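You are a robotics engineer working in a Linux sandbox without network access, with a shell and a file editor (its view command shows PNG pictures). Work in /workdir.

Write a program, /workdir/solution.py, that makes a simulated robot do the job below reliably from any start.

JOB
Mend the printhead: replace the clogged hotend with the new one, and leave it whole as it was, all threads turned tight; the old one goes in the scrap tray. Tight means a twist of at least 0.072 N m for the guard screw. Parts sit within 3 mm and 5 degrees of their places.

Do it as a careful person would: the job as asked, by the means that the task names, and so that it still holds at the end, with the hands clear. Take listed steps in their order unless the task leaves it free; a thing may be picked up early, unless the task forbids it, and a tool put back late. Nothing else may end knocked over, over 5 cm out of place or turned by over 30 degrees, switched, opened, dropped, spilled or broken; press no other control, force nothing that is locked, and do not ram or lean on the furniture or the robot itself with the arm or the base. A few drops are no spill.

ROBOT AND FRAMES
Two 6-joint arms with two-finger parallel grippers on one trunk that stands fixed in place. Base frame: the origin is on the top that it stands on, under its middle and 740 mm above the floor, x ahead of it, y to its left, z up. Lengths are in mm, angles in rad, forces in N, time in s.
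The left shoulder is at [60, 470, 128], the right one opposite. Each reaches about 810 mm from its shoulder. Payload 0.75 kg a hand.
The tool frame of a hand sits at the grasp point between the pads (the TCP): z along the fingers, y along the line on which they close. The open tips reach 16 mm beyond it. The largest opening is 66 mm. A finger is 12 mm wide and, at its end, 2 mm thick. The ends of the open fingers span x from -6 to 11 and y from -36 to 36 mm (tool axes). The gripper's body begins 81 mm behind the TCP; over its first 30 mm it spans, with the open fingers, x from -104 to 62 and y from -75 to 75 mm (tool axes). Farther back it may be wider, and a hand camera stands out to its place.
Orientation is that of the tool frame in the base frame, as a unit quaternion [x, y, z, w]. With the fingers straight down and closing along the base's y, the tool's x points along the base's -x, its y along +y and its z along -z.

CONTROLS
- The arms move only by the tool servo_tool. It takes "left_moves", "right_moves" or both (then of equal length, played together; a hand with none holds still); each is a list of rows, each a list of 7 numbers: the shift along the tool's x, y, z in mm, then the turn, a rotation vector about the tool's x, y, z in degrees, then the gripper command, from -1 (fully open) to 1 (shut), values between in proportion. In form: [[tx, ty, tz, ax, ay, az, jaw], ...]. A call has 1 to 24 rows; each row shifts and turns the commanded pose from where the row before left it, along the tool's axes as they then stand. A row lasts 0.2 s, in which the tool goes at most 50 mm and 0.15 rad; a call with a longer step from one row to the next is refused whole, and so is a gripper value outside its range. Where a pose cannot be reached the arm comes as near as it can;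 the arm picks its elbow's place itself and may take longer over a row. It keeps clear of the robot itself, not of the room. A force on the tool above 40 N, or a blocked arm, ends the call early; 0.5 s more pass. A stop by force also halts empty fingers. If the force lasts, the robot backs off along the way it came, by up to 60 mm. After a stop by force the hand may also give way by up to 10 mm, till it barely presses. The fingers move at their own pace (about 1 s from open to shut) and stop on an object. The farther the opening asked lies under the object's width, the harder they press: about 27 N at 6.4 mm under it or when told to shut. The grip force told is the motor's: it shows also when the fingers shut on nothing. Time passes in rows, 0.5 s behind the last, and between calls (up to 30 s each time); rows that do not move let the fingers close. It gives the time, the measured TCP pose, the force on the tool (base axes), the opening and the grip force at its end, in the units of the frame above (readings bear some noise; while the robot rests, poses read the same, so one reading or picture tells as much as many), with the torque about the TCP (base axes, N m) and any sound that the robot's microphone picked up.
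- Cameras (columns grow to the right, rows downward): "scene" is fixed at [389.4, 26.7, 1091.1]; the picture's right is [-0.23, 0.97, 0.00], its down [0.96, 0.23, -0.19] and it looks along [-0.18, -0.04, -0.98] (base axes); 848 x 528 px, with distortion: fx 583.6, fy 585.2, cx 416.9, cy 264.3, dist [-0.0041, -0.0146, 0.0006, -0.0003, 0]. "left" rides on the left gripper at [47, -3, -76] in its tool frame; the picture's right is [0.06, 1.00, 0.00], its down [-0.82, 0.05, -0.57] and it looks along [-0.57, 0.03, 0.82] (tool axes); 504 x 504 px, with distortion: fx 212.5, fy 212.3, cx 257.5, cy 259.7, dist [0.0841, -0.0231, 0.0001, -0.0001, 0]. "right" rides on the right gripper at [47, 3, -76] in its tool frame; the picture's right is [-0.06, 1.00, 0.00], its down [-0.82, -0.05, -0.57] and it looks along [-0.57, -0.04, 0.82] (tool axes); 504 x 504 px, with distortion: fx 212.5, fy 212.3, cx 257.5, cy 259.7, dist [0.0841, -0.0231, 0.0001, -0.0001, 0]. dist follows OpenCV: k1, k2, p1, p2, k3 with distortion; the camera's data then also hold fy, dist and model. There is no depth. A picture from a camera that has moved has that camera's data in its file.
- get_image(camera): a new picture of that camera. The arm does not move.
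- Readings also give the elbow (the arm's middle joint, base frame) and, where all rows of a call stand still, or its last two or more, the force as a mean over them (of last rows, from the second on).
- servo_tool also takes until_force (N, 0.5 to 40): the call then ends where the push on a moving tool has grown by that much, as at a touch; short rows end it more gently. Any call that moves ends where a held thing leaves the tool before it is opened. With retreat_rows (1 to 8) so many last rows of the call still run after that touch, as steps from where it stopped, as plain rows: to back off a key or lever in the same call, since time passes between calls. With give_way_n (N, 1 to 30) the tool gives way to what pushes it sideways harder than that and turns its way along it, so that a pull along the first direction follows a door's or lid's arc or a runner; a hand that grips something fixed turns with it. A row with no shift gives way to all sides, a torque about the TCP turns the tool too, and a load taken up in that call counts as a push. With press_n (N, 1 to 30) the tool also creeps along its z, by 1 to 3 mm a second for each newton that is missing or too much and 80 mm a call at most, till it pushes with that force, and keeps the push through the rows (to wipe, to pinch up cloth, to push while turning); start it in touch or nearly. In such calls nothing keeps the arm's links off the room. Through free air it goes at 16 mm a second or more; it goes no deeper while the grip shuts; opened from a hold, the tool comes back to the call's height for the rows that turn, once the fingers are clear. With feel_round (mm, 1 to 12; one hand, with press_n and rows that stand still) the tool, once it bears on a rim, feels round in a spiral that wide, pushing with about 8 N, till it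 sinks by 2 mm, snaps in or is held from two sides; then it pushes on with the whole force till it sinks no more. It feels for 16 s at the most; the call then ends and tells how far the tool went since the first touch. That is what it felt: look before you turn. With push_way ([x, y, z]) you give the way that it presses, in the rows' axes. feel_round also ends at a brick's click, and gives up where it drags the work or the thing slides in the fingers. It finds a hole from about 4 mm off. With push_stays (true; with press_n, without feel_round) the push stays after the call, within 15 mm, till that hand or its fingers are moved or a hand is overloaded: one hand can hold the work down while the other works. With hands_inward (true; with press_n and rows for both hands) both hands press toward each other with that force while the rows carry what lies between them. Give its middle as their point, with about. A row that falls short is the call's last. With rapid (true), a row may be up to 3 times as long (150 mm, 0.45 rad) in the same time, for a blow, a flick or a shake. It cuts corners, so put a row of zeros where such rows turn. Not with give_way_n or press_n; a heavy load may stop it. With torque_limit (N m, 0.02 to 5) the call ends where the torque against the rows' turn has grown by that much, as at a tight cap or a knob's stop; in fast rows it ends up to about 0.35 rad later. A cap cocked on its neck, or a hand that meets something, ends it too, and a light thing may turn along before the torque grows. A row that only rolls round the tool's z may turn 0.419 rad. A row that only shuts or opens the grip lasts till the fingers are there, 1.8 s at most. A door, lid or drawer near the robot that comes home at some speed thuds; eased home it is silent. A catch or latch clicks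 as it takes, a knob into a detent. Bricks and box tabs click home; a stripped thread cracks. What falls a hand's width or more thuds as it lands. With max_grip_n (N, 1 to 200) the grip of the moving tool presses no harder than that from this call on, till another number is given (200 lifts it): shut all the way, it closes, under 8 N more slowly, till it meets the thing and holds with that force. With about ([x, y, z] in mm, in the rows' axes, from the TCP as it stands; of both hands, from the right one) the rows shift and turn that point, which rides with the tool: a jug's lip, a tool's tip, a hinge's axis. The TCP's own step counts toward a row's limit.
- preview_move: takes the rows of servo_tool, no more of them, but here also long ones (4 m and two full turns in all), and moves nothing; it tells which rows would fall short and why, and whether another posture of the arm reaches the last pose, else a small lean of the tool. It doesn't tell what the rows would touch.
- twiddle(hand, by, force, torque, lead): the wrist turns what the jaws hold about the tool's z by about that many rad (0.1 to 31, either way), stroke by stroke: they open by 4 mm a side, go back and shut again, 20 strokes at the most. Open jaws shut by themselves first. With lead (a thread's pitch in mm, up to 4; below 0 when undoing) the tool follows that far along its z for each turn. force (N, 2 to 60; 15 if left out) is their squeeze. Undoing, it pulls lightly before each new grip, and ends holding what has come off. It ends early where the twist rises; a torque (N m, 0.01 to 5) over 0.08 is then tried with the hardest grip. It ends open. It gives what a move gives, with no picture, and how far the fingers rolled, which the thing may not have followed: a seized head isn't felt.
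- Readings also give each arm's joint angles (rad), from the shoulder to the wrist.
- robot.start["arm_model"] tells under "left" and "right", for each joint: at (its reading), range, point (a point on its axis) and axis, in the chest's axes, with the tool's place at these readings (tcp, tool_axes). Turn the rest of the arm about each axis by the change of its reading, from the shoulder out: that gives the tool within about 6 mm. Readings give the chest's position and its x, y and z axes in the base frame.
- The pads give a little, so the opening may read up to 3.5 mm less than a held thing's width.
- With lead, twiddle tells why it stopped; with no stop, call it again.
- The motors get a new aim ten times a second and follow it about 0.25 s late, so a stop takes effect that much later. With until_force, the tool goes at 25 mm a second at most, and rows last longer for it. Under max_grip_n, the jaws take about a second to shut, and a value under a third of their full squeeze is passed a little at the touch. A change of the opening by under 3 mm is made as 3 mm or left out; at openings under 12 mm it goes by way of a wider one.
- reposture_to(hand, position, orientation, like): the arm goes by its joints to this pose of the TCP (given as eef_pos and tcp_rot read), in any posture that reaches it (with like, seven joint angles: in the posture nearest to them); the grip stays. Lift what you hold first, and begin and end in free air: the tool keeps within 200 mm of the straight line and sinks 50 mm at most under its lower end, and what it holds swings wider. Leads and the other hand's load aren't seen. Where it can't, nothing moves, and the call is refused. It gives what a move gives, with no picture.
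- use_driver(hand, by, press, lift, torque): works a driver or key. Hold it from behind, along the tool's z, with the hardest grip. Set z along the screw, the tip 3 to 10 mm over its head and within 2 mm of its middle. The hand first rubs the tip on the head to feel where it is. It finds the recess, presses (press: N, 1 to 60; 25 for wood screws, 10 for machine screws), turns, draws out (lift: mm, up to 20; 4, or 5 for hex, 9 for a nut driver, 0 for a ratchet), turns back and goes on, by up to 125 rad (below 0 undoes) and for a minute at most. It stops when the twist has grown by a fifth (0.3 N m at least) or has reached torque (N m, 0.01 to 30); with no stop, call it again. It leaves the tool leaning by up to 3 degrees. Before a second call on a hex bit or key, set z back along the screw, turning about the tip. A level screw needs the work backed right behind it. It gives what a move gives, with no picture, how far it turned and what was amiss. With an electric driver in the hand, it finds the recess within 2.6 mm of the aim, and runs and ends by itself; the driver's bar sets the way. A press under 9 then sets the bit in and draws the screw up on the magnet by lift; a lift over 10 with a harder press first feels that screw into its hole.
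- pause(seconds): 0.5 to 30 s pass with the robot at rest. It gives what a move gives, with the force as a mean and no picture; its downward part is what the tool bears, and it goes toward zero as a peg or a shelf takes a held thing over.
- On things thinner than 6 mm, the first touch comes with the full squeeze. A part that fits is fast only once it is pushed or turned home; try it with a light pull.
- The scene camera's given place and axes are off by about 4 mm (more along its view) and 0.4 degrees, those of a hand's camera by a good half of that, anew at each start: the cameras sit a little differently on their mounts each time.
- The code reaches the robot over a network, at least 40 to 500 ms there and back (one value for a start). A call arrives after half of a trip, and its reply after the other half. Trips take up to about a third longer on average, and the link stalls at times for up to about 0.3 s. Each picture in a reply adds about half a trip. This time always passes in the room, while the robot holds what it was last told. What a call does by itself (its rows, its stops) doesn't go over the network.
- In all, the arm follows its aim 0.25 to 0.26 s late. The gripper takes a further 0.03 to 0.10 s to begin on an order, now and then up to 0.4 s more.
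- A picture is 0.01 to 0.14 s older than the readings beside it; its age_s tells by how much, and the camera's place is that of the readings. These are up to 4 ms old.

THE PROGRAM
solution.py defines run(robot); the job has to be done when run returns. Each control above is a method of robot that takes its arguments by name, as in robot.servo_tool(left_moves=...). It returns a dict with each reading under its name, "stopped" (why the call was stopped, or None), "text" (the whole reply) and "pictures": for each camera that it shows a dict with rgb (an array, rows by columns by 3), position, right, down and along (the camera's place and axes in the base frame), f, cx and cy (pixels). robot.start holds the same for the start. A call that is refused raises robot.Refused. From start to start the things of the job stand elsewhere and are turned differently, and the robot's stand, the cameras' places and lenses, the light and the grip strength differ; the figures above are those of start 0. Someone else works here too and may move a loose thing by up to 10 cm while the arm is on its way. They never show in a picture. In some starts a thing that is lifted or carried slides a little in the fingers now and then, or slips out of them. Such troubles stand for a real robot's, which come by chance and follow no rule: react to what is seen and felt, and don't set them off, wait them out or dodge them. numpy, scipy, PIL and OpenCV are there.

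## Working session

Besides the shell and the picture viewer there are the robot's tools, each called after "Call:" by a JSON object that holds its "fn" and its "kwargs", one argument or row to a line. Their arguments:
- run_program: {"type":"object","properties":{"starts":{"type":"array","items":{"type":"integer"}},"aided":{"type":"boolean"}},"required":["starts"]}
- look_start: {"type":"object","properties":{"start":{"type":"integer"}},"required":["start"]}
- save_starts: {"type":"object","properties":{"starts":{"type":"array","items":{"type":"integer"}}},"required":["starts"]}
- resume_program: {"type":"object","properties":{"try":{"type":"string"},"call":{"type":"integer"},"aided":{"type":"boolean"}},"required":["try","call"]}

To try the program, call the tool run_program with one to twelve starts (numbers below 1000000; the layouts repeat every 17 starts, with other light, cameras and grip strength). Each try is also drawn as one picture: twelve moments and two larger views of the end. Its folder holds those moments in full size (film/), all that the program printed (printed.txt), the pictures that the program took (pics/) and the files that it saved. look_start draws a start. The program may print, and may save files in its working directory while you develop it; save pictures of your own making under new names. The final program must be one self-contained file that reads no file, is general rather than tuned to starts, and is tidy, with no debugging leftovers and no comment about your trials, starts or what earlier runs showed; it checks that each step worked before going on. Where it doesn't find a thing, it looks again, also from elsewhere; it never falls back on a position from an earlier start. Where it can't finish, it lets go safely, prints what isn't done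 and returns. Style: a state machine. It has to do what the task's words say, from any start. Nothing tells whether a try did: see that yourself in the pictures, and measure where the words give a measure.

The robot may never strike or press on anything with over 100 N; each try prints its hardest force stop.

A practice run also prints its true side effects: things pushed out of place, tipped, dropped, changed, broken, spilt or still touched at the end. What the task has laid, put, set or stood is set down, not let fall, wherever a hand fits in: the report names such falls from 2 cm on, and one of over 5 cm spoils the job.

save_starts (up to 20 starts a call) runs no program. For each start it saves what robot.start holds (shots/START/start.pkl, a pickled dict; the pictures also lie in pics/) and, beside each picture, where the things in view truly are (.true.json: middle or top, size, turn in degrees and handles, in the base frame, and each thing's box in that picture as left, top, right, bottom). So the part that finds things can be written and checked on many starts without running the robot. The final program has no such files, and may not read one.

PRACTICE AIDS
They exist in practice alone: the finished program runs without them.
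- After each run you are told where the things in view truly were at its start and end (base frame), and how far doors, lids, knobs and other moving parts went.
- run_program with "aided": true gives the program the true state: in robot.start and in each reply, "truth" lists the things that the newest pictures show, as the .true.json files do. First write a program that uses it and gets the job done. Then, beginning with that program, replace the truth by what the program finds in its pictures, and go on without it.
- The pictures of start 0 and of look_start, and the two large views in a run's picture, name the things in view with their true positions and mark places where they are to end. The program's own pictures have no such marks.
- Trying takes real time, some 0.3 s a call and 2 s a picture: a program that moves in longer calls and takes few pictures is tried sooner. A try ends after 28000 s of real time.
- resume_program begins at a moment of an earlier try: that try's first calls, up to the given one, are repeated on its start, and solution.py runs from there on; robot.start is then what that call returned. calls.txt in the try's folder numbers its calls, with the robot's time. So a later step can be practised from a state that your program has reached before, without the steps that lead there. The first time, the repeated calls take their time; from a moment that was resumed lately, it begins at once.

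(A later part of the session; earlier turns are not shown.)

```bash
cd /workdir && wc -l src/*.py && cat src/60_job.py
```

```text
    97 src/10_geometry.py
   342 src/20_vision.py
   165 src/30_shapes.py
   289 src/40_arm.py
   293 src/50_bench.py
   844 src/60_job.py
  2030 total


# --------------------------------------------------------------------------- the job

STEPS = ("survey", "calibrate", "unscrew", "guard_off", "duct_off", "clamp_off", "old_out", "scrap", "fetch_new", "new_in",
         "clamp_on", "duct_on", "guard_on", "tighten", "finish")
PAD = shift(-3.8, 0, 0)
NECK = (POST_X, 0, 35)
BLOCK_TOP, DRIVER_REST, DRIVER_WIDTH, DRIVER_WEIGHT = 70.0, 6.0, 41.3, 4.5
SEATED = (0.4, 0.4, 0.4, 0.005, 0.005, 0.008)
ASKEW = (4, 4, 4, 0.1, 0.1, 0.1)
JOLTED = (0.8, 0.8, 0.15, 0.002, 0.002, 0.015)
RETRY_OFFSETS = ((0, 0), (0, 0), (0.6, 0), (-0.6, 0), (0, 0.7), (0, -0.7), (1.2, 0), (-1.2, 0))


class Part(Thing):
    """A part of the printhead, and how it is handled.

    foot is its lowest height when seated, pinch where the fingertips take it, width what the jaws then read,
    meets how far above its seat it first touches what guides it, and catch where it may catch on the posts.
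    """

    def __init__(self, name, shape, foot, pinch, yaw, width, opening, meets, catch=0, leans=(0,)):
        super().__init__(name, shape, -foot)
        self.width, self.opening, self.meets, self.catch = width, opening, meets, catch
        self.lift = 66 - foot + 4 * (shape is GUARD)
        self.grasps = [downward(pinch, (yaw + turn) * DEG) @ spin(Y, lean * DEG) @ shift(0, 0, -TIP) @ PAD
                       for lean in leans for turn in (0, 180)]


class Screw(Thing):
    def __init__(self, name, side):
        super().__init__(name, SCREW)
        self.seat, self.state, self.height = shift(POST_X, side * POST_Y), "unknown", 0.0

    def stands(self, height, state):
        """Notes how far the screw stands above its tight place in the guard."""
        self.place, self.height, self.state = self.seat @ shift(0, 0, height), height, state
        self.loosen((0.4, 0.4, 0.6, 0.005, 0.005, 0.008))


class Job:
    """The state machine. Each state does one step, checks it, and names the next state."""

    def __init__(self, robot):
        self.robot = robot
        self.arms = [Arm(robot, "left"), Arm(robot, "right")]
        self.near, self.far = self.arms
        self.near.other, self.far.other = self.far, self.near
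        self.nest, self.carriage = Thing("printhead", NEST), Thing("carriage", CARRIAGE)
        self.guard = Part("fan guard", GUARD, 50, (-26, 0, 51), 90, 51, 66, 7)
        self.duct = Part("fan duct", DUCT, 10, (-26, 0, 41.3), 90, 50.5, 66, 14, catch=1)
        self.clamp = Part("neck clamp", CLAMP, 29.3, (-7, 0, 35), 90, 12.7, 30, 22, catch=5)
        self.old = Part("clogged hotend", OLD_HOTEND, 12, (-29, 0, 18), 180, 20.8, 38, 7, leans=(0, 20, -20, 38, -38))
        self.new = Part("new hotend", NEW_HOTEND, 12, (-29, 0, 18), 180, 20.8, 38, 7, leans=(0, 20, -20, 38, -38))
        self.fan = Thing("small fan", FAN)
        self.screws = [Screw("left guard screw", 1), Screw("right guard screw", -1)]
        self.driver, self.block = Thing("electric driver", DRIVER, DRIVER_REST), Thing("tool block", BLOCK)
        self.tray, self.leaflet = Thing("scrap tray", TRAY), Thing("leaflet", LEAFLET)
        self.driver.width = DRIVER_WIDTH
        self.bench = Bench(robot, self.arms, self.nest, [
            self.nest, self.carriage, self.old, self.new, self.clamp, self.duct, self.fan, self.guard, *self.screws,
            self.driver, self.block, self.tray, self.leaflet])
        self.room = None
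        self.bar = self.bar_as_found = self.driver_home = None

    def run(self, state="survey"):
        failures = dict.fromkeys(STEPS, 0)
        while state != "done":
            following = self.attempt(getattr(self, state))
            failures[state] += following is None or following != "done" and STEPS.index(following) <= STEPS.index(state)
            if failures[state] > 5:
                return self.give_up(state)
            state = following or state
        print("Done: the new hotend is in, the guard screws are tight, and the clogged hotend lies in the scrap tray.")

    # ---- states

    def survey(self):
        """Lifts both hands, and finds the printhead and what stands in the way."""
        for arm in self.arms:
            self.rise(arm)
        self.bench.find(self.nest, shape=PRINTHEAD)
        self.carriage.put(self.nest.pose, self.nest, JOLTED)
        for part in (self.old, self.clamp, self.duct, self.guard):
            part.put(self.nest.pose, self.carriage, SEATED)
        self.fan.put(self.nest.pose, self.duct, SEATED)
        for screw in self.screws:
            screw.put(self.nest.pose @ screw.seat, self.guard, SEATED)
        self.near, self.far = sorted(self.arms, key=lambda arm: norm(arm.shoulder - self.nest.middle))
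        pictures = [self.bench.scene_picture()] + [arm.picture() for arm in self.arms]
        for thing in (self.leaflet, self.block, self.driver, self.tray, self.new):
            self.bench.spot(thing, pictures)
        return "calibrate"

    def calibrate(self):
        """Learns on the printhead what each arm's readings are off by, and then places all things anew."""
        guard = self.guard.middle
        self.near.stand_doubt = np.array([15, 15, 3, 0.003, 0.003, 0.02])
        self.learn_arm(self.near, [[self.near.facing(guard, turn + twist, tilt, distance + more) for more in (0, 40, 90) for twist in (0, -turn / 3)]
                                   for turn, tilt, distance in ((0, 0, 230), (85, 0, 160), (-85, 0, 160), (0, 25, 180))])
        change = self.near.anchor()
        self.bench.scene_change = change @ self.bench.scene_change
        for thing in self.bench.things:
            thing.place = change @ thing.place if thing.on is None else thing.place
        self.near.stand_doubt = self.far.stand_doubt
        self.bench.travel(self.near, self.bench.perch(self.near))
        guard = self.guard.middle
        self.learn_arm(self.far, [[self.far.facing(guard, turn, tilt, distance) for distance in (210, 250, 300, 360) for turn in turns]
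                                  for tilt, turns in ((15, (0, 20, -20)), (38, (0, 15, -15)), (25, (35, -35, 20, -20)))])
        self.look_round()
        return "unscrew"

    def unscrew(self):
        self.work_screws("loose")
        return "guard_off"

    def guard_off(self):
        if self.guard.on is self.carriage:
            self.map_room()
            self.take(self.near, self.guard)
            if not self.draw_off(self.guard):
                for screw in self.screws:
                    screw.state = "unknown"
                return "unscrew"
        self.park(self.guard, self.near)
        return "duct_off"

    def duct_off(self):
        self.remove(self.duct)
        self.park(self.duct, self.near)
        return "clamp_off"

    def clamp_off(self):
        self.remove(self.clamp)
        self.park(self.clamp, self.near)
        return "old_out"

    def old_out(self):
        if self.old.on is self.carriage:
            self.map_room()
        self.remove(self.old)
        if self.old.on is self.near:
            self.hand_over(self.old, self.near, self.far, self.old.grasps)
        return "scrap"

    def scrap(self):
        """Sets the clogged hotend down in the tray, and sees that it lies there."""
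        bench, far, old = self.bench, self.far, self.old
        if old.on in (self.carriage, self.near):
            return "old_out"
        if old.on is None and self.in_tray(old) and (old.vague or self.tray.vague):
            bench.visit(old)
            bench.visit(self.tray)
        if old.on is None and not self.in_tray(old):
            if self.grasp_for(far, old, old.pose, old.grasps) is None:
                self.map_room()
                self.pick_up(self.near, old)
                return "old_out"
            bench.travel(self.near, bench.perch(self.near))
            self.pick_up(far, old)
        if old.on is far:
            self.lay(far, old, self.place_in_tray())
            bench.sight(far, self.tray)
            bench.sight(far, old)
        if not self.in_tray(old):
            raise Trouble("the clogged hotend does not lie in the tray")
        bench.travel(far, bench.perch(far))
        return "fetch_new"

    def fetch_new(self):
        """Sees to it that the new hotend lies where the near hand can take it the right way round."""
        new, wanted = self.new, self.new.grasps[:1]
        if new.on is None:
            self.bench.visit(new)
            if self.grasp_for(self.near, new, new.pose, wanted, least=9) is None:
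                able = (arm for least in (9, 2) for arm in (self.near, self.far)
                        if self.grasp_for(arm, new, new.pose, new.grasps, least) is not None)
                self.map_room()
                self.pick_up(next(able, self.far), new)
        if new.on in self.arms:
            holder = new.on
            self.hand_over(new, holder, self.near, wanted)
            self.bench.travel(holder, self.bench.perch(holder))
        return "new_in"

    def new_in(self):
        if self.new.on is None and self.grasp_for(self.near, self.new, self.new.pose, self.new.grasps[:1]) is None:
            return "fetch_new"
        self.install(self.new, self.new.grasps[:1])
        return "clamp_on"

    def clamp_on(self):
        self.install(self.clamp)
        return "duct_on"

    def duct_on(self):
        self.install(self.duct)
        return "guard_on"

    def guard_on(self):
        self.install(self.guard)
        self.inspect_screws()
        if max(screw.height for screw in self.screws) > THREAD + 1.7:
            raise Trouble("a screw has not found its post")
        return "tighten"

    def tighten(self):
        self.work_screws("tight")
        return "finish"

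    def finish(self):
        """Takes the hands clear, and has a last look at the printhead and the tray."""
        self.check_seated(self.guard)
        self.look_round()
        self.scrap()
        for arm in self.arms:
            self.bench.travel(arm, self.bench.perch(arm), FULL_OPENING)
        return "done"

    # ---- getting one's bearings

    def rise(self, arm):
        """Leans the arm back, which lifts the hand out of whatever it is among, and takes it to its perch."""
        q = arm.joints(arm.read)
        leans = (q - np.array([0, lean, 0, 0, 0, 0]) for lean in np.arange(0.04, 0.8, 0.04))
        path = list(itertools.takewhile(lambda leant: arm.forward(leant)[2, 3] < 360, leans))
        arm.follow(path or [q], FULL_OPENING)
        self.bench.travel(arm, self.bench.perch(arm), FULL_OPENING)

    def learn_arm(self, arm, views):
        """Looks at the printhead from one pose out of each list of views."""
        chosen = [poses[0] for poses in (self.bench.choose(arm, ([view] for view in options), good=45, least=20) for options in views) if poses]
        if not any(self.bench.travel(arm, view) and arm.calibrate_camera() for view in chosen):
            raise Trouble(f"the {arm.side} camera does not show its fingers")
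        for view in chosen:
            self.bench.travel(arm, view)
            doubt = ((14, 0.07), (6, 0.04), (3, 0.015))[min(len(arm.sightings), 2)]
            self.bench.observe(arm, hand=doubt)
        if len(arm.sightings) < 2:
            raise Trouble(f"the {arm.side} camera does not show the printhead")

    def look_round(self, fallen=()):
        """Takes the hands to their perches, and looks again for all that stands loose on the table.

        A part that has fallen over the printhead, and does not show beside it, is looked for on the carriage.
        """
        bench = self.bench
        perched = [arm for arm in (self.far, self.near)
                   if bench.travel(arm, bench.perch(arm), None if bench.load(arm) else FULL_OPENING, must=False)]
        pictures = [arm.picture() for arm in perched if not bench.load(arm)] + [bench.scene_picture()]
        if self.leaflet.place is None:
            bench.spot(self.leaflet, pictures)
        loose = [thing for thing in (self.block, self.driver, self.tray, self.guard, self.duct, self.clamp, self.new, self.old)
                 if thing.on is None]
        missing = [thing for thing in loose if not bench.spot(thing, pictures, None if thing.place is None else 150)]
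        for thing in loose:
            if thing in fallen and (np.abs(apply(inverse(self.nest.pose), thing.middle)[:2]) < (72, 55)).all():
                frame = level(thing.pose, 0) if thing is self.new and thing not in missing else self.carriage.pose
                thing.put(frame, self.carriage, SEATED if thing is self.old else ASKEW)
            elif thing in missing and thing.vague:
                bench.find(thing)

    def map_room(self):
        """Notes where the table is bare."""
        for arm in self.arms:
            self.bench.travel(arm, self.bench.perch(arm), FULL_OPENING)
        self.room = Room([arm.picture() for arm in self.arms] + [self.bench.scene_picture()])

    # ---- taking and laying parts

    def grasp_for(self, arm, part, frame, grasps, least=4):
        """The best of the grasps for a part that lies at frame, or None."""
        ignore = [part, arm.other] + [self.nest] * int(part.on is self.carriage)
        options = ([frame @ grasp, shift(0, 0, 45) @ frame @ grasp] for grasp in grasps)
        poses = self.bench.choose(arm, options, 16, least, ignore=ignore, opening=part.opening, table=False, laden=False)
        return poses and inverse(frame) @ poses[0]

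    def take(self, arm, part, grasps=None):
        """Shuts the fingers on a part, where it sits or lies."""
        bench, seated = self.bench, part.on is self.carriage
        opening = part.opening + 18 * (seated and part in (self.old, self.new))
        grasps = sorted(grasps or part.grasps, key=lambda grasp: (round(tilt_of(grasp), 1), abs(arm.joints(part.pose @ grasp)[5]) > 2.2))
        for _ in range(4):
            grasp = self.grasp_for(arm, part, part.pose, grasps)
            if grasp is None:
                raise Trouble(f"the {arm.side} hand cannot get at the {part.name}")
            bench.travel(arm, shift(0, 0, 45) @ part.pose @ grasp, opening)
            if not seated:
                part.doubt = part.doubt + np.diag(ON_TABLE) ** 2
            if seated and self.carriage_lifted(arm):
                self.seat_carriage()
            elif seated or bench.sight(arm, part):
                break
        else:
            raise Trouble(f"the {part.name} does not stay in one place")
        arm.move(shift(0, 0, 17) @ part.pose @ grasp, 14)
        if not seated:
            part.loosen((1.5, 1.5, 1, 0.006, 0.006, 0.03))
        if bench.observe(arm, part)[part] < 0.45 and not seated:
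            raise Trouble(f"the {part.name} is gone from under the hand")
        arm.settle(shift(0, 0, 0 if seated else 4) @ part.pose @ grasp, 0.6 if seated else 1.2, 5, (0, 0, TIP))
        if not seated:
            arm.nudge(-2 * Z, -4 * Z)
< truncated lines 313-563 >
...(screw.middle - self.far.shoulder)):
                if screw.state != wanted:
                    self.turn_screw(screw, wanted)
        if self.driver.on is self.far:
            self.set_bar(self.bar_as_found)
            self.stow_driver()
        self.inspect_screws()
        for screw in self.screws:
            if screw.state != wanted:
                raise Trouble(f"the {screw.name} is not {wanted} yet")

    def over(self, screw, height, turn=0.0):
        """The driver's pose with its tip so high over a screw's head."""
        point = screw.middle + Z * height
        return flat(*point[:2], self.far.heading(point) - np.pi / 2 + turn, point[2])

    def read_bar(self, picture):
        """Sees toward which side the bar's red end points, and whether it sticks out."""
        frame = inverse(picture.camera) @ self.driver.pose
        bars = list(itertools.product((1, -1), (False, True)))
        nudged = [frame @ shift(x, 0, z) for x in (0, -1, 1) for z in (0, -1, 1)]
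        self.bar = max(bars, key=lambda bar: contrast(picture, bar_shape(*bar), nudged, 1.6).max())

    def take_driver(self):
        bench, far, driver = self.bench, self.far, self.driver
        if driver.on is far:
            return
        holds = [leaning((0, 0, 146), np.pi / 2, tilt * DEG) for tilt in (36, 40, 44, 48)]
        hold = next((hold for hold in holds if all(far.reaches(self.over(screw, 35) @ hold) for screw in self.screws)), holds[-1])
        for _ in range(4):
            ways = sorted((driver.pose, driver.pose @ spin(Z, np.pi)), key=lambda way: -way[:2, 1] @ (driver.middle - far.shoulder)[:2])
            poses = bench.choose(far, ([way @ hold @ shift(0, 0, -back) for back in (0, 75)] for way in ways), 8, 0, ignore=[driver], opening=FULL_OPENING)
            if not poses:
                raise Trouble("the far hand cannot get at the driver")
            driver.put(poses[0] @ inverse(hold), doubt=(5, 5, 2, 0.03, 0.03, 0.08))
            bench.travel(far, poses[1], FULL_OPENING)
            if bench.sight(far, driver):
                break
        far.move(driver.pose @ hold @ shift(0, 0, -38), 14)
        driver.loosen((2, 2, 1.5, 0.02, 0.02, 0.04))
        self.block.put(flat(*apply(driver.pose, (0, 0, 60))[:2], yaw_of(self.block.pose)))
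        picture = far.picture()
        if bench.observe(far, driver, self.block, picture=picture)[driver] < 0.5:
            raise Trouble("the driver is gone from before the hand")
        self.read_bar(picture)
        self.bar_as_found = self.bar[1] if self.bar_as_found is None else self.bar_as_found
        self.driver_home = inverse(self.block.pose) @ flat(*self.block.pose[:2, 3], yaw_of(driver.pose))
        far.move(driver.pose @ hold, 10, touch=True)
        far.settle(driver.pose @ hold, 0.8, 3)
        if abs(far.grip(0) - driver.width) > 3:
            far.grip(FULL_OPENING)
            raise Trouble("the fingers did not shut on the driver as they should")
        driver.put(driver.pose, far)
        far.weight, start = DRIVER_WEIGHT, far.pose
        for height, step in ((10, 3), (35, 8), (62, 8), (BLOCK_TOP + 24, 13)):
            far.move(shift(0, 0, height) @ start, step)
        self.check_hold(far, driver)

    def stow_driver(self):
        bench, far, driver, block = self.bench, self.far, self.driver, self.block

        def aim(height, x=0, y=0):
            return block.pose @ self.driver_home @ shift(x, y, height) @ inverse(driver.place)

        for _ in range(3):
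            poses = bench.choose(far, ([aim(BLOCK_TOP + 26, x, y)] for y in (-62, -45) for x in (22, -22)), 14, 0)
            bench.travel(far, poses[0] if poses else aim(BLOCK_TOP + 26))
            self.check_hold(far, driver)
            block.loosen(ON_TABLE)
            if bench.sight(far, block):
                break
        far.move(aim(BLOCK_TOP + 16), 14)
        tip = driver.place[:3, 3]
        for x, y in ((0, 0), (0, 3.5), (0, -3.5), (3.5, 0), (-3.5, 0), (0, 7), (0, -7)):
            far.move(aim(BLOCK_TOP + 9, x, y), 5)
            far.settle(aim(BLOCK_TOP + 5, x, y), 0.9, 4, tip)
            far.move(aim(BLOCK_TOP - 6, x, y), 3, touch=True)
            if driver.pose[2, 3] < block.pose[2, 3] + BLOCK_TOP - 3:
                break
        else:
            raise Trouble("the driver does not find its hole")
        for height in (BLOCK_TOP - 16, 14, DRIVER_REST - 1):
            far.move(aim(height, x, y), 7 if height > 10 else 3, touch=True)
            if driver.pose[2, 3] > block.pose[2, 3] + height + 6:
                raise Trouble("the driver does not go into its hole")
        far.weight = 0.0
        far.ease()
        far.grip(FULL_OPENING)
        driver.put(level(driver.pose, DRIVER_REST), doubt=(3, 3, 2, 0.03, 0.03, 0.05))
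        far.move(far.pose @ shift(0, 0, -75), 14)
        bench.sight(far, driver)

    def set_bar(self, driving):
        """Pinches the bar's end in with the near hand, while the far hand holds the driver out to it."""
        bench, near, far, driver = self.bench, self.near, self.far, self.driver
        if self.bar[1] == driving:
            return
        side = -self.bar[0] if driving else self.bar[0]
        pinch = leaning((3 * side, -5, 109), -np.pi / 2, 70 * DEG) @ spin(Z, -side * 14 * DEG) @ shift(0, 0, -TIP) @ PAD
        yaw = far.heading(near.shoulder) - np.pi / 2
        stations = [flat(x, y, yaw, z) @ spin(X, 15 * DEG) @ shift(0, 0, -102)
                    for z in (260, 300) for x in (170, 140, 210, 250) for y in (0, 40, -40)]
        near_gap = bench.clearance(near, [far], FULL_OPENING)
        fitting = [station for station in stations
                   if all(near.reaches(tool) and near_gap(near.joints(tool)) > MARGIN for tool in (station @ pinch, station @ pinch @ shift(0, 0, -70)))]
        bench.travel(near, bench.perch(near), FULL_OPENING)
        poses = bench.choose(far, ([station @ inverse(driver.place)] for station in fitting))
        if not poses:
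            raise Trouble("no room to switch the driver")
        bench.travel(far, poses[0])
        self.check_hold(far, driver)
        bench.travel(near, driver.pose @ pinch @ shift(0, 0, -70), meet=True)
        for back, doubt in ((32, (5, 5, 5, 0.03, 0.03, 0.03)), (0, (2, 2, 2, 0.02, 0.02, 0.02))):
            driver.loosen(doubt)
            if bench.observe(near, driver)[driver] < 0.45:
                raise Trouble("the near camera does not show the driver")
            near.move(driver.pose @ pinch @ shift(0, 0, -back), 10)
        near.move(driver.pose @ pinch)
        for force in (8, 18, 32):
            if near.grip(0, max_grip_n=force) < 47.5 or "click" in near.heard:
                break
        near.grip(FULL_OPENING, max_grip_n=200)
        near.move(near.pose @ shift(0, 0, -70), 14)
        driver.loosen(IN_HAND)
        picture = near.picture()
        bench.observe(near, driver, picture=picture)
        self.read_bar(picture)
        bench.travel(near, bench.perch(near), meet=True)
        self.check_hold(far, driver)
        if self.bar[1] != driving:
            raise Trouble("the driver's bar did not switch")

    def turn_screw(self, screw, wanted):
        """Sets the bit into a screw under the eyes of both hands, and pushes, which makes the driver run."""
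        bench, near, far, driver = self.bench, self.near, self.far, self.driver
        hovers = ([self.over(screw, 24, turn * DEG) @ inverse(driver.place)] for turn in (0, 10, -10, 20, -20))
        poses = bench.choose(far, hovers, ignore=[self.nest, near])
        if not poses:
            raise Trouble(f"the driver does not reach the {screw.name}")
        turn = yaw_of(poses[0] @ driver.place) - yaw_of(self.over(screw, 0))

        def aim(height):
            return self.over(screw, height, turn) @ inverse(driver.place)

        def watch(view):
            bench.travel(near, view, FULL_OPENING, meet=True)
            if bench.observe(near, driver, screw)[driver] < 0.45:
                raise Trouble("the near camera does not show the bit")

        bench.travel(far, poses[0])
        self.check_hold(far, driver)
        far.move(aim(12), 6)
        pairs = ([near.facing(screw.middle, side + swing, tilt, distance, 33) for side in (40, -40)]
                 for swing in (0, 20, -20, 40, -40) for distance in (235, 265) for tilt in (22, 12))
        views = bench.choose(near, pairs, 18, 8)
        if not views:
            raise Trouble(f"no clear view of the {screw.name}")
        for _ in range(5):
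            views.sort(key=lambda view: norm(view[:3, 3] - near.pose[:3, 3]))
            driver.loosen((2, 2, 2, 0.01, 0.01, 0.01))
            watch(views[0])
            watch(views[1])
            done = self.set_bit(screw, aim) and self.run_driver(wanted)
            self.draw_bit()
            if done:
                screw.stands(0 if wanted == "tight" else THREAD, wanted)
            else:
                screw.loosen((0.5, 0.5, 2, 0.003, 0.003, 0.003))
            far.move(aim(24 if done else 14), 6)
            self.check_hold(far, driver)
            if done:
                return
        raise Trouble(f"the {screw.name} does not turn {wanted}")

    @property
    def bit_height(self):
        """How far the bit's tip is above where it stands in a tight screw."""
        return apply(inverse(self.carriage.pose), self.driver.pose[:3, 3])[2] - HEAD_TOP + RECESS

    def set_bit(self, screw, aim):
        """Lowers the bit lightly onto a screw. Tells whether it came to stand in the recess."""
        far, driver = self.far, self.driver
        for within in (1.2, 0.8):
            far.settle(aim(4), within, 3, driver.place[:3, 3])
            self.bench.observe(self.near, driver)
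        far.nudge(-3 * Z, -6 * Z, -9 * Z)
        miss = driver.pose[:3, 3] - screw.middle
        return norm(miss[:2]) < 2 and miss[2] < 1.5

    def run_driver(self, wanted):
        """Pushes on the driver, which makes it run, till its clutch clicks or the screw has risen out of its thread."""
        start, heights = self.driver.pose[:2, 3], []
        for _ in self.far.press([4, 8] + [13] * 16):
            heights.append(self.bit_height)
            if norm(self.driver.pose[:2, 3] - start) > 4:
                break
            if wanted == "tight" and "click" in self.far.heard:
                return heights[-1] < THREAD / 2
            if wanted == "loose" and len(heights) > 7 and heights[-1] - heights[-4] < 0.4:
                return heights[-1] > THREAD / 2 or heights[-1] - min(heights) > 0.8 * THREAD
        return False

    def draw_bit(self):
        """Lifts the bit out of the recess, turning it to and fro so that it does not take the carriage along."""
        far, start, tip = self.far, self.far.pose, self.driver.pose[:3, 3]
        for swing in (2.5, 4, 6):
            steps = [(0, swing), (0, swing), (1, 0.5), (2, swing), (3, 0.5), (4, swing), (4.5, swing / 2), (4.5, swing / 2)]
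            far.follow([far.joints(far.reading_for(shift(0, 0, up) @ about(tip, spin(Z, turn * DEG)) @ start))
                        for up, turn in steps], touch=True)
            if not self.carriage_lifted(self.near, self.driver):
                return
        raise Trouble("the bit sticks in the screw")

    def inspect_screws(self):
        """Looks from close by how far each screw's head stands above its tight place."""
        bench, near = self.bench, self.near
        between = apply(self.guard.pose, (POST_X, 0, HEAD_TOP))
        views = bench.choose(near, ([near.facing(between, turn, tilt, distance)]
                                    for distance in (140, 165) for tilt in (32, 22) for turn in (0, 30, -30, 60, -60)))
        if not views:
            raise Trouble("no clear view of the screws")
        bench.travel(near, views[0], FULL_OPENING)
        picture = near.picture()
        bench.observe(near, picture=picture)
        for screw in self.screws:
            frame = inverse(near.pose @ near.mount) @ self.guard.pose @ screw.seat
            fits = [(height, Fit(picture, lambda x: [(SCREW, frame @ shift(x[0], x[1], x[2] + height))], (0.6, 0.6, 1.2), (2.5, 1.5)))
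                    for height in (0, 2, THREAD, 7)]
            height, fit = max(fits, key=lambda pair: pair[1].firm[0])
            if fit.share[0] < 0.35:
                raise Trouble(f"the {screw.name} is not to be seen")
            height += fit.x[2]
            contradicts = height > 1.8 if screw.state == "tight" else height < 2.2
            screw.stands(height, "unknown" if contradicts else screw.state)

    # ---- when a step fails

    def recover(self):
        """Notes what the hands have lost, takes them clear, and looks at everything anew."""
        fallen = []
        for arm in self.arms:
            arm.ease()
            for thing in [thing for thing in self.bench.things if thing.on is arm]:
                if arm.opening < thing.width - 4:
                    thing.put(level(thing.pose, thing.rest), doubt=SPOTTED)
                    fallen.append(thing)
                    arm.weight = 0.0
                elif isinstance(thing, Part) and self.on_guides(thing):
                    self.let_go(arm, thing, self.carriage.pose, self.carriage)
        for arm in (self.near, self.far):
            self.back_off(arm)
        self.look_round(fallen)

    def on_guides(self, part):
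        place = apply(inverse(self.carriage.pose) @ part.pose, NECK) - NECK
        return norm(place[:2]) < 2.5 and place[2] < part.meets - 3

    def back_off(self, arm):
        """Draws a hand out from among things: an empty one backward, a laden one upward."""
        laden = bool(self.bench.load(arm))
        gap = self.bench.clearance(arm)
        if not laden:
            arm.grip(np.clip(arm.opening + 14, 30, FULL_OPENING), max_grip_n=200)
        for _ in range(4):
            target = shift(0, 0, 25) @ arm.pose if laden else arm.pose @ shift(0, 0, -25)
            if gap(arm.joints(arm.pose)) > 12 or not arm.reaches(target):
                break
            arm.move(target, 7, touch=True)

    def give_up(self, state):
        """Puts down what the hands hold, takes them clear, and tells what is left to do."""
        for arm in self.arms:
            for thing in [thing for thing in self.bench.things if thing.on is arm]:
                for _ in range(3):
                    if thing.on is arm:
                        self.attempt(self.stow_driver if thing is self.driver else lambda: self.park(thing, arm))
            self.attempt(lambda: self.bench.travel(arm, self.bench.perch(arm)))
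        print("Not done:", ", ".join(STEPS[STEPS.index(state):]))

    def attempt(self, step):
        """Gives what a step gives; if it fails, says why and recovers as far as that goes."""
        for action in (step, self.recover, self.recover):
            try:
                return action()
            except (Trouble, self.robot.Refused) as trouble:
                print("Trouble:", trouble)


def run(robot):
    Job(robot).run()
```

```bash
cd /workdir && cat src/40_arm.py
```

```text
# --------------------------------------------------------------------------- the arms

UPPER_ARM, ELBOW_OFFSET, FOREARM, HAND = np.hypot(60, 300), np.arctan2(60, 300), 300.0, 199.8
FULL_OPENING = 66.0
HAND_BALLS = [(0, 0, -96, 35), (45, 0, -90, 28), (-45, 0, -100, 28), (-76, 0, -108, 30), (0, 0, -135, 38), (0, 0, -170, 35)]
JOINT_PLAY = np.array([0.004, 0.0105, 0.008, 0.003, 0.0025, 0.006])
JOINT_STIFFNESS = np.array([240.0, 240.0, 240.0, 75.0, 75.0, 15.0]) * 1000


def jaw_for(opening):
    return float(np.clip(1 - 2 * opening / FULL_OPENING, -1, 1))


def path_between(start, end, step, turn_step=0.11):
    """Evenly spaced poses along the straight way from start to end, end included."""
    turn = turn_of(inverse(start) @ end)
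    count = int(max(1, np.ceil(norm(end[:3, 3] - start[:3, 3]) / step), np.ceil(norm(turn) / turn_step)))
    return [pose(start[:3, 3] + (end[:3, 3] - start[:3, 3]) * share, (start @ pose(turn=turn * share))[:3, :3])
            for share in np.arange(1, count + 1) / count]


class Arm:
    """One arm: its kinematics, what its readings are off by, and moves to true poses."""

    def __init__(self, robot, side):
        self.robot, self.side = robot, side
        model = robot.start["arm_model"][side]
        self.shoulder = np.array(model["point"][1]) + robot.start["chest position"]
        self.sense = np.sign(model["axis"][0][2])
        self.limits = np.delete(model["range"], 2, 0)
        self.note(robot.start)
        self.command = self.read.copy()
        self.jaw = jaw_for(self.opening)
        self.mount = self.given_mount = inverse(self.read) @ Picture(robot.start["pictures"][side]).camera
        self.other = None
        self.errors = np.zeros(12)
        self.stand_doubt = np.array([4, 4, 2, 0.003, 0.003, 0.003])
        self.sightings = []
        self.slack = np.zeros(6)
        self.slack_pose = self.read
        self.weight = 0.0
        self.lag = np.c_[np.zeros(6), JOINT_PLAY]
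        self.trim = np.zeros(3)
        self.lag_doubt = np.tile(np.diag([0.004, 0.002]) ** 2, (6, 1, 1))

    # ---- kinematics

    def links(self, q):
        """The elbow's and the wrist's place and the tool's pose at joint angles q."""
        base = spin(Z, self.sense * q[0])[:3, :3]
        elbow = self.shoulder + base @ [np.sin(q[1] + ELBOW_OFFSET), 0, np.cos(q[1] + ELBOW_OFFSET)] * UPPER_ARM
        forearm = base @ spin(Y, q[1] + q[2])[:3, :3]
        wrist = elbow + forearm[:, 2] * FOREARM
        turn = forearm @ (spin(Z, self.sense * q[3]) @ spin(Y, q[4]) @ spin(Z, self.sense * q[5]))[:3, :3]
        return elbow, wrist, pose(wrist + turn[:, 2] * HAND, turn)

    def forward(self, q):
        return self.links(q)[2]

    def slopes(self, q, point=(0, 0, 0)):
        """How a point of the tool moves with each joint."""
        return np.column_stack([apply(self.forward(q + nudge) - self.forward(q), point) for nudge in np.eye(6) * 1e-4]) * 1e4

    def joints(self, tool):
        """Joint angles for a tool pose, elbow up; stretched out toward it if it is too far."""
        wrist = tool[:3, 3] - tool[:3, 2] * HAND - self.shoulder
        heading = np.arctan2(wrist[1], wrist[0])
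        bend = np.arccos(np.clip((wrist @ wrist - UPPER_ARM ** 2 - FOREARM ** 2) / (2 * UPPER_ARM * FOREARM), -1, 1))
        lean = np.arctan2(norm(wrist[:2]), wrist[2]) - np.arctan2(FOREARM * np.sin(bend), UPPER_ARM + FOREARM * np.cos(bend))
        rest = (spin(Z, heading) @ spin(Y, lean + bend))[:3, :3].T @ tool[:3, :3]
        return np.array([self.sense * heading, lean - ELBOW_OFFSET, bend + ELBOW_OFFSET,
                         self.sense * np.arctan2(rest[1, 2], rest[0, 2]), np.arccos(np.clip(rest[2, 2], -1, 1)),
                         self.sense * np.arctan2(rest[2, 1], -rest[2, 0])])

    def heading(self, point):
        return np.arctan2(point[1] - self.shoulder[1], point[0] - self.shoulder[0])

    def reaches(self, tool):
        """Whether the arm gets to a true pose with room to spare in all joints, and without a straight wrist."""
        q = self.joints(tool)
        read = q - self.errors[:6]
        return bool((read > self.limits[:, 0] + 0.04).all() and (read < self.limits[:, 1] - 0.04).all()
                    and q[2] > ELBOW_OFFSET + 0.42 and q[4] > 0.25 and abs(q[3]) < 1.7)

    def balls(self, q, opening=None):
        """The fingers (ten balls), the hand and the forearm at joint angles q, as rows of x, y, z and radius."""
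        half = (self.opening if opening is None else opening) / 2
        pairs = np.array([(2.5, half + 2, 10, 6), (2, half + 6, -8, 12), (0, half + 12, -35, 17), (0, half + 14, -62, 22),
                          (0, 50, -96, 28)])
        hand = np.vstack([pairs, pairs * (1, -1, 1, 1), HAND_BALLS])
        elbow, wrist, tool = self.links(q)
        return np.vstack([np.c_[apply(tool, hand[:, :3]), hand[:, 3]], np.c_[np.linspace(wrist, elbow, 7), np.full(7, 36)]])

    def trunk_balls(self, q):
        """The arm's foot and its upper arm, likewise."""
        foot = np.c_[self.shoulder - [(0, 0, 75)], [72]]
        return np.vstack([foot, np.c_[np.linspace(self.shoulder, self.links(q)[0], 7), np.full(7, 36)]])

    # ---- from readings to true poses and back

    def note(self, reply):
        """Takes in the readings of a reply. The joints tell the hand's turn more steadily than its quaternion does."""
        self.reply = reply
        self.read = pose(reply[self.side + "_eef_pos"], self.forward(np.delete(reply[self.side + "_joint angles"], 2))[:3, :3])
        self.opening = reply[self.side + "_opening"]
        self.heard = reply.get("heard") or ""

    def modelled(self, read, errors):
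        return from_twist(errors[6:]) @ self.forward(self.joints(read) + errors[:6])

    def true(self, read=None):
        """The true pose at a reading: joint and base errors, and near the last sighting what these left over."""
        read = self.read if read is None else read
        apart = twist_of(inverse(self.slack_pose) @ read)
        nearness = np.exp(-(norm(apart[:3]) / 120) ** 2 - (norm(apart[3:]) / 0.8) ** 2)
        return self.modelled(read, self.errors) @ from_twist(self.slack * nearness)

    @property
    def pose(self):
        return self.true()

    def reading_for(self, target):
        read = target
        for _ in range(5):
            read = read @ inverse(self.true(read)) @ target
        return read

    def sighted(self, tool, covariance):
        """Takes in that the tool was seen to be truly at this pose."""
        whiten = np.linalg.inv(np.linalg.cholesky(covariance + np.diag([0.6] * 3 + [0.003] * 3) ** 2))
        others = [s for s in self.sightings if norm(twist_of(inverse(s[0]) @ self.read) * (1, 1, 1, 100, 100, 100)) > 20]
        self.sightings = others[-24:] + [(self.read, tool, whiten)]
        sigma = np.r_[0.008, 0.012, 0.015, 0.05, 0.05, 0.05, self.stand_doubt]

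        def misses(errors):
            return np.concatenate([w @ twist_of(inverse(self.modelled(r, errors)) @ t) for r, t, w in self.sightings]
                                  + [errors / sigma])

        for _ in range(2 if len(self.sightings) < 3 else 1):
            miss = misses(self.errors)
            slopes = np.column_stack([misses(self.errors + nudge) - miss for nudge in np.diag(sigma * 1e-3)]) * 1e3
            self.errors = self.errors - np.linalg.lstsq(slopes, miss, rcond=None)[0] * sigma
        self.slack = twist_of(inverse(self.modelled(self.read, self.errors)) @ tool)
        self.slack_pose = self.read

    def anchor(self):
        """Moves the frame of the sightings onto the arm's own stand, and gives that change."""
        change = inverse(level(from_twist(self.errors[6:]), 0))
        self.sightings = [(read, change @ tool, whiten) for read, tool, whiten in self.sightings]
        self.errors[6:] = twist_of(change @ from_twist(self.errors[6:]))
        return change

    # ---- the hand's camera

    def picture(self, blank=True):
        picture = Picture(self.robot.get_image(camera=self.side)["pictures"][self.side])
        self.read = picture.camera @ inverse(self.given_mount)
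        picture.camera = self.pose @ self.mount
        if blank:
            blank_fingers(picture, self.mount, self.opening)
        return picture

    def facing(self, point, turn, tilt, distance, aside=14):
        """The pose from which the camera sees a point aside of the fingers' way. The angles are in degrees."""
        tool = leaning((0, 0, 0), self.heading(point) + turn * DEG, tilt * DEG)
        return shift(*(point - apply(tool, self.mount[:3, 3] + distance * spin(Y, -aside * DEG)[:3, 2]))) @ tool

    def calibrate_camera(self):
        """Finds where the camera truly sits on the hand from the outline of the fingers."""
        picture, fingers, given = self.picture(blank=False), finger_shape(self.opening), self.mount

        def mount(x):
            return shift(*x[:3]) @ given @ pose(turn=x[3:])

        steps = np.arange(-8, 8.1, 1)
        places = grid(steps, steps, steps)
        scores = contrast(picture, fingers, [inverse(given) @ shift(*-place) for place in places], 0.9)
        fit = Fit(picture, lambda x: [(fingers, inverse(mount(x)))], [3, 3, 3, 0.003, 0.003, 0.003], (3, 2, 1.5),
                  np.r_[places[scores.argmax()], 0, 0, 0])
        if fit.share[0] > 0.8:
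            self.mount = mount(fit.x)
        return fit.share[0] > 0.8

    # ---- moving
    # A joint trails its command by a sag and, with the way that it last turned, by its play: both are learnt.

    def send(self, commands, opening=None, **options):
        """Plays commanded poses, a row each or more where they lie far apart."""
        if opening is not None:
            self.jaw = jaw_for(opening)
        commands = [part for start, end in zip([self.command] + commands, commands) for part in path_between(start, end, 48, 0.14)]
        for first in range(0, len(commands), 24):
            rows, command = [], self.command
            for following in commands[first:first + 24]:
                step, command = twist_of(inverse(command) @ following), following
                rows.append([*map(float, step[:3]), *map(float, step[3:] / DEG), self.jaw])
            self.note(self.robot.servo_tool(**{self.side + "_moves": rows}, **options))
            self.other.note(self.reply)
            self.command = self.read.copy() if self.reply["stopped"] else command
            if self.reply["stopped"] and "feel_round" not in options:
                raise Trouble(self.reply["stopped"])

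    def bend(self, q, weight=None):
        """How far the joints yield to a weight in the hand."""
        return self.slopes(q)[2] * (self.weight if weight is None else weight) / JOINT_STIFFNESS

    def aim(self, q, way=0):
        """The command that brings the joints to q, turning the given ways."""
        return self.forward(q + self.lag[:, 0] + way * self.lag[:, 1] + self.bend(q))

    def follow(self, path, opening=None, touch=False, **options):
        """Leads the joints through a list of angles. With touch, things may be in the way, and nothing is learnt."""
        at = self.joints(self.read)
        leg, commands = np.zeros(6), []
        for q in path:
            step = np.where(np.abs(q - at) > 0.0012, q - at, 0)
            leg, at = np.where(leg * step < 0, step, leg + step), at + step
            commands.append(self.aim(at, np.sign(leg)))
        self.send(commands, opening, **options)
        if not touch:
            self.learn_lag(np.sign(leg) * (np.abs(leg) > 0.004))

    def move(self, target, step=25.0, **options):
        """Goes straight to a true pose, by so many mm a row."""
        self.follow([self.joints(tool) for tool in path_between(self.read, self.reading_for(target), step)], **options)

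    def learn_lag(self, way):
        gap = wrap(self.joints(self.command) - self.joints(self.read)) - self.bend(self.joints(self.read))
        for joint, (lag, doubt) in enumerate(zip(self.lag, self.lag_doubt)):
            shares = np.array([1, way[joint]])
            miss = gap[joint] - lag @ shares
            if not way[joint]:
                miss = np.sign(miss) * max(0, abs(miss) - lag[1] - 0.002)
            if miss:
                doubt += np.diag([0.0006 ** 2 + (abs(miss) > 0.009) * miss ** 2, 0.0002 ** 2])
                gain = doubt @ shares / (shares @ doubt @ shares + 0.0016 ** 2)
                lag += gain * miss
                doubt -= np.outer(gain, shares @ doubt)
        self.lag[:, 1] = np.clip(self.lag[:, 1], 0.5 * JOINT_PLAY, 1.8 * JOINT_PLAY)
        self.trim = np.zeros(3)

    def approach(self, target, height=10):
        """Comes down on a true pose with a run-up in every joint, so that their friction acts the same each time."""
        wanted = self.reading_for(target)
        goal, above = self.joints(wanted), self.joints(shift(0, 0, height) @ wanted)
        way = np.where(np.abs(above - goal) > 0.002, np.sign(above - goal), (1, 1, 1, -1, 1, 1))
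        back = goal + way * np.maximum(np.abs(above - goal), 0.012)
        self.follow([back, back, (goal + above) / 2, goal], touch=True)

    def settle(self, target, within=0.5, tries=6, point=(0, 0, 0)):
        """Comes down on a true pose again and again, trimming the aim, till a point of the tool ends where it should."""
        for attempt in range(tries):
            self.approach(shift(*self.trim) @ target)
            miss = apply(target, point) - apply(self.pose, point)
            if norm(miss * (1, 1, 0.5)) < within:
                break
            self.trim = np.clip(self.trim + miss * max(0.45, 0.8 - 0.2 * attempt), -4, 4)

    def nudge(self, *offsets):
        """Shifts the command by each offset in turn, which leaves every joint's friction as it is."""
        self.send([shift(*offset) @ self.command for offset in offsets])

    def feel(self, width, force):
        """Feels round on a rim for the way in, and pushes home."""
        self.send([self.command] * 2, press_n=force, feel_round=width)
        self.command = self.read.copy()

    def press(self, forces):
        """Pushes straight down with one force after the other, and keeps the hand upright and over its place."""
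        home = self.read.copy()
        lead = wrap(self.joints(self.command) - self.joints(home))
        give = self.bend(self.joints(home), -1)
        for force in forces:
            goal = self.joints(shift(0, 0, self.read[2, 3] - home[2, 3]) @ home)
            lead += 0.7 * (goal - self.joints(self.read))
            self.send([self.forward(goal + lead + give * force)])
            yield force

    def ease(self):
        """Takes the push out of the command, so that the hand stays where it is when it lets go."""
        q = self.joints(self.read)
        lead = wrap(self.joints(self.command) - self.joints(self.aim(q)))
        self.send([self.aim(q, np.clip(lead / self.lag[:, 1], -0.8, 0.8))])

    def grip(self, opening, **options):
        self.send([self.command] * 2, opening, **options)
        return self.opening
```

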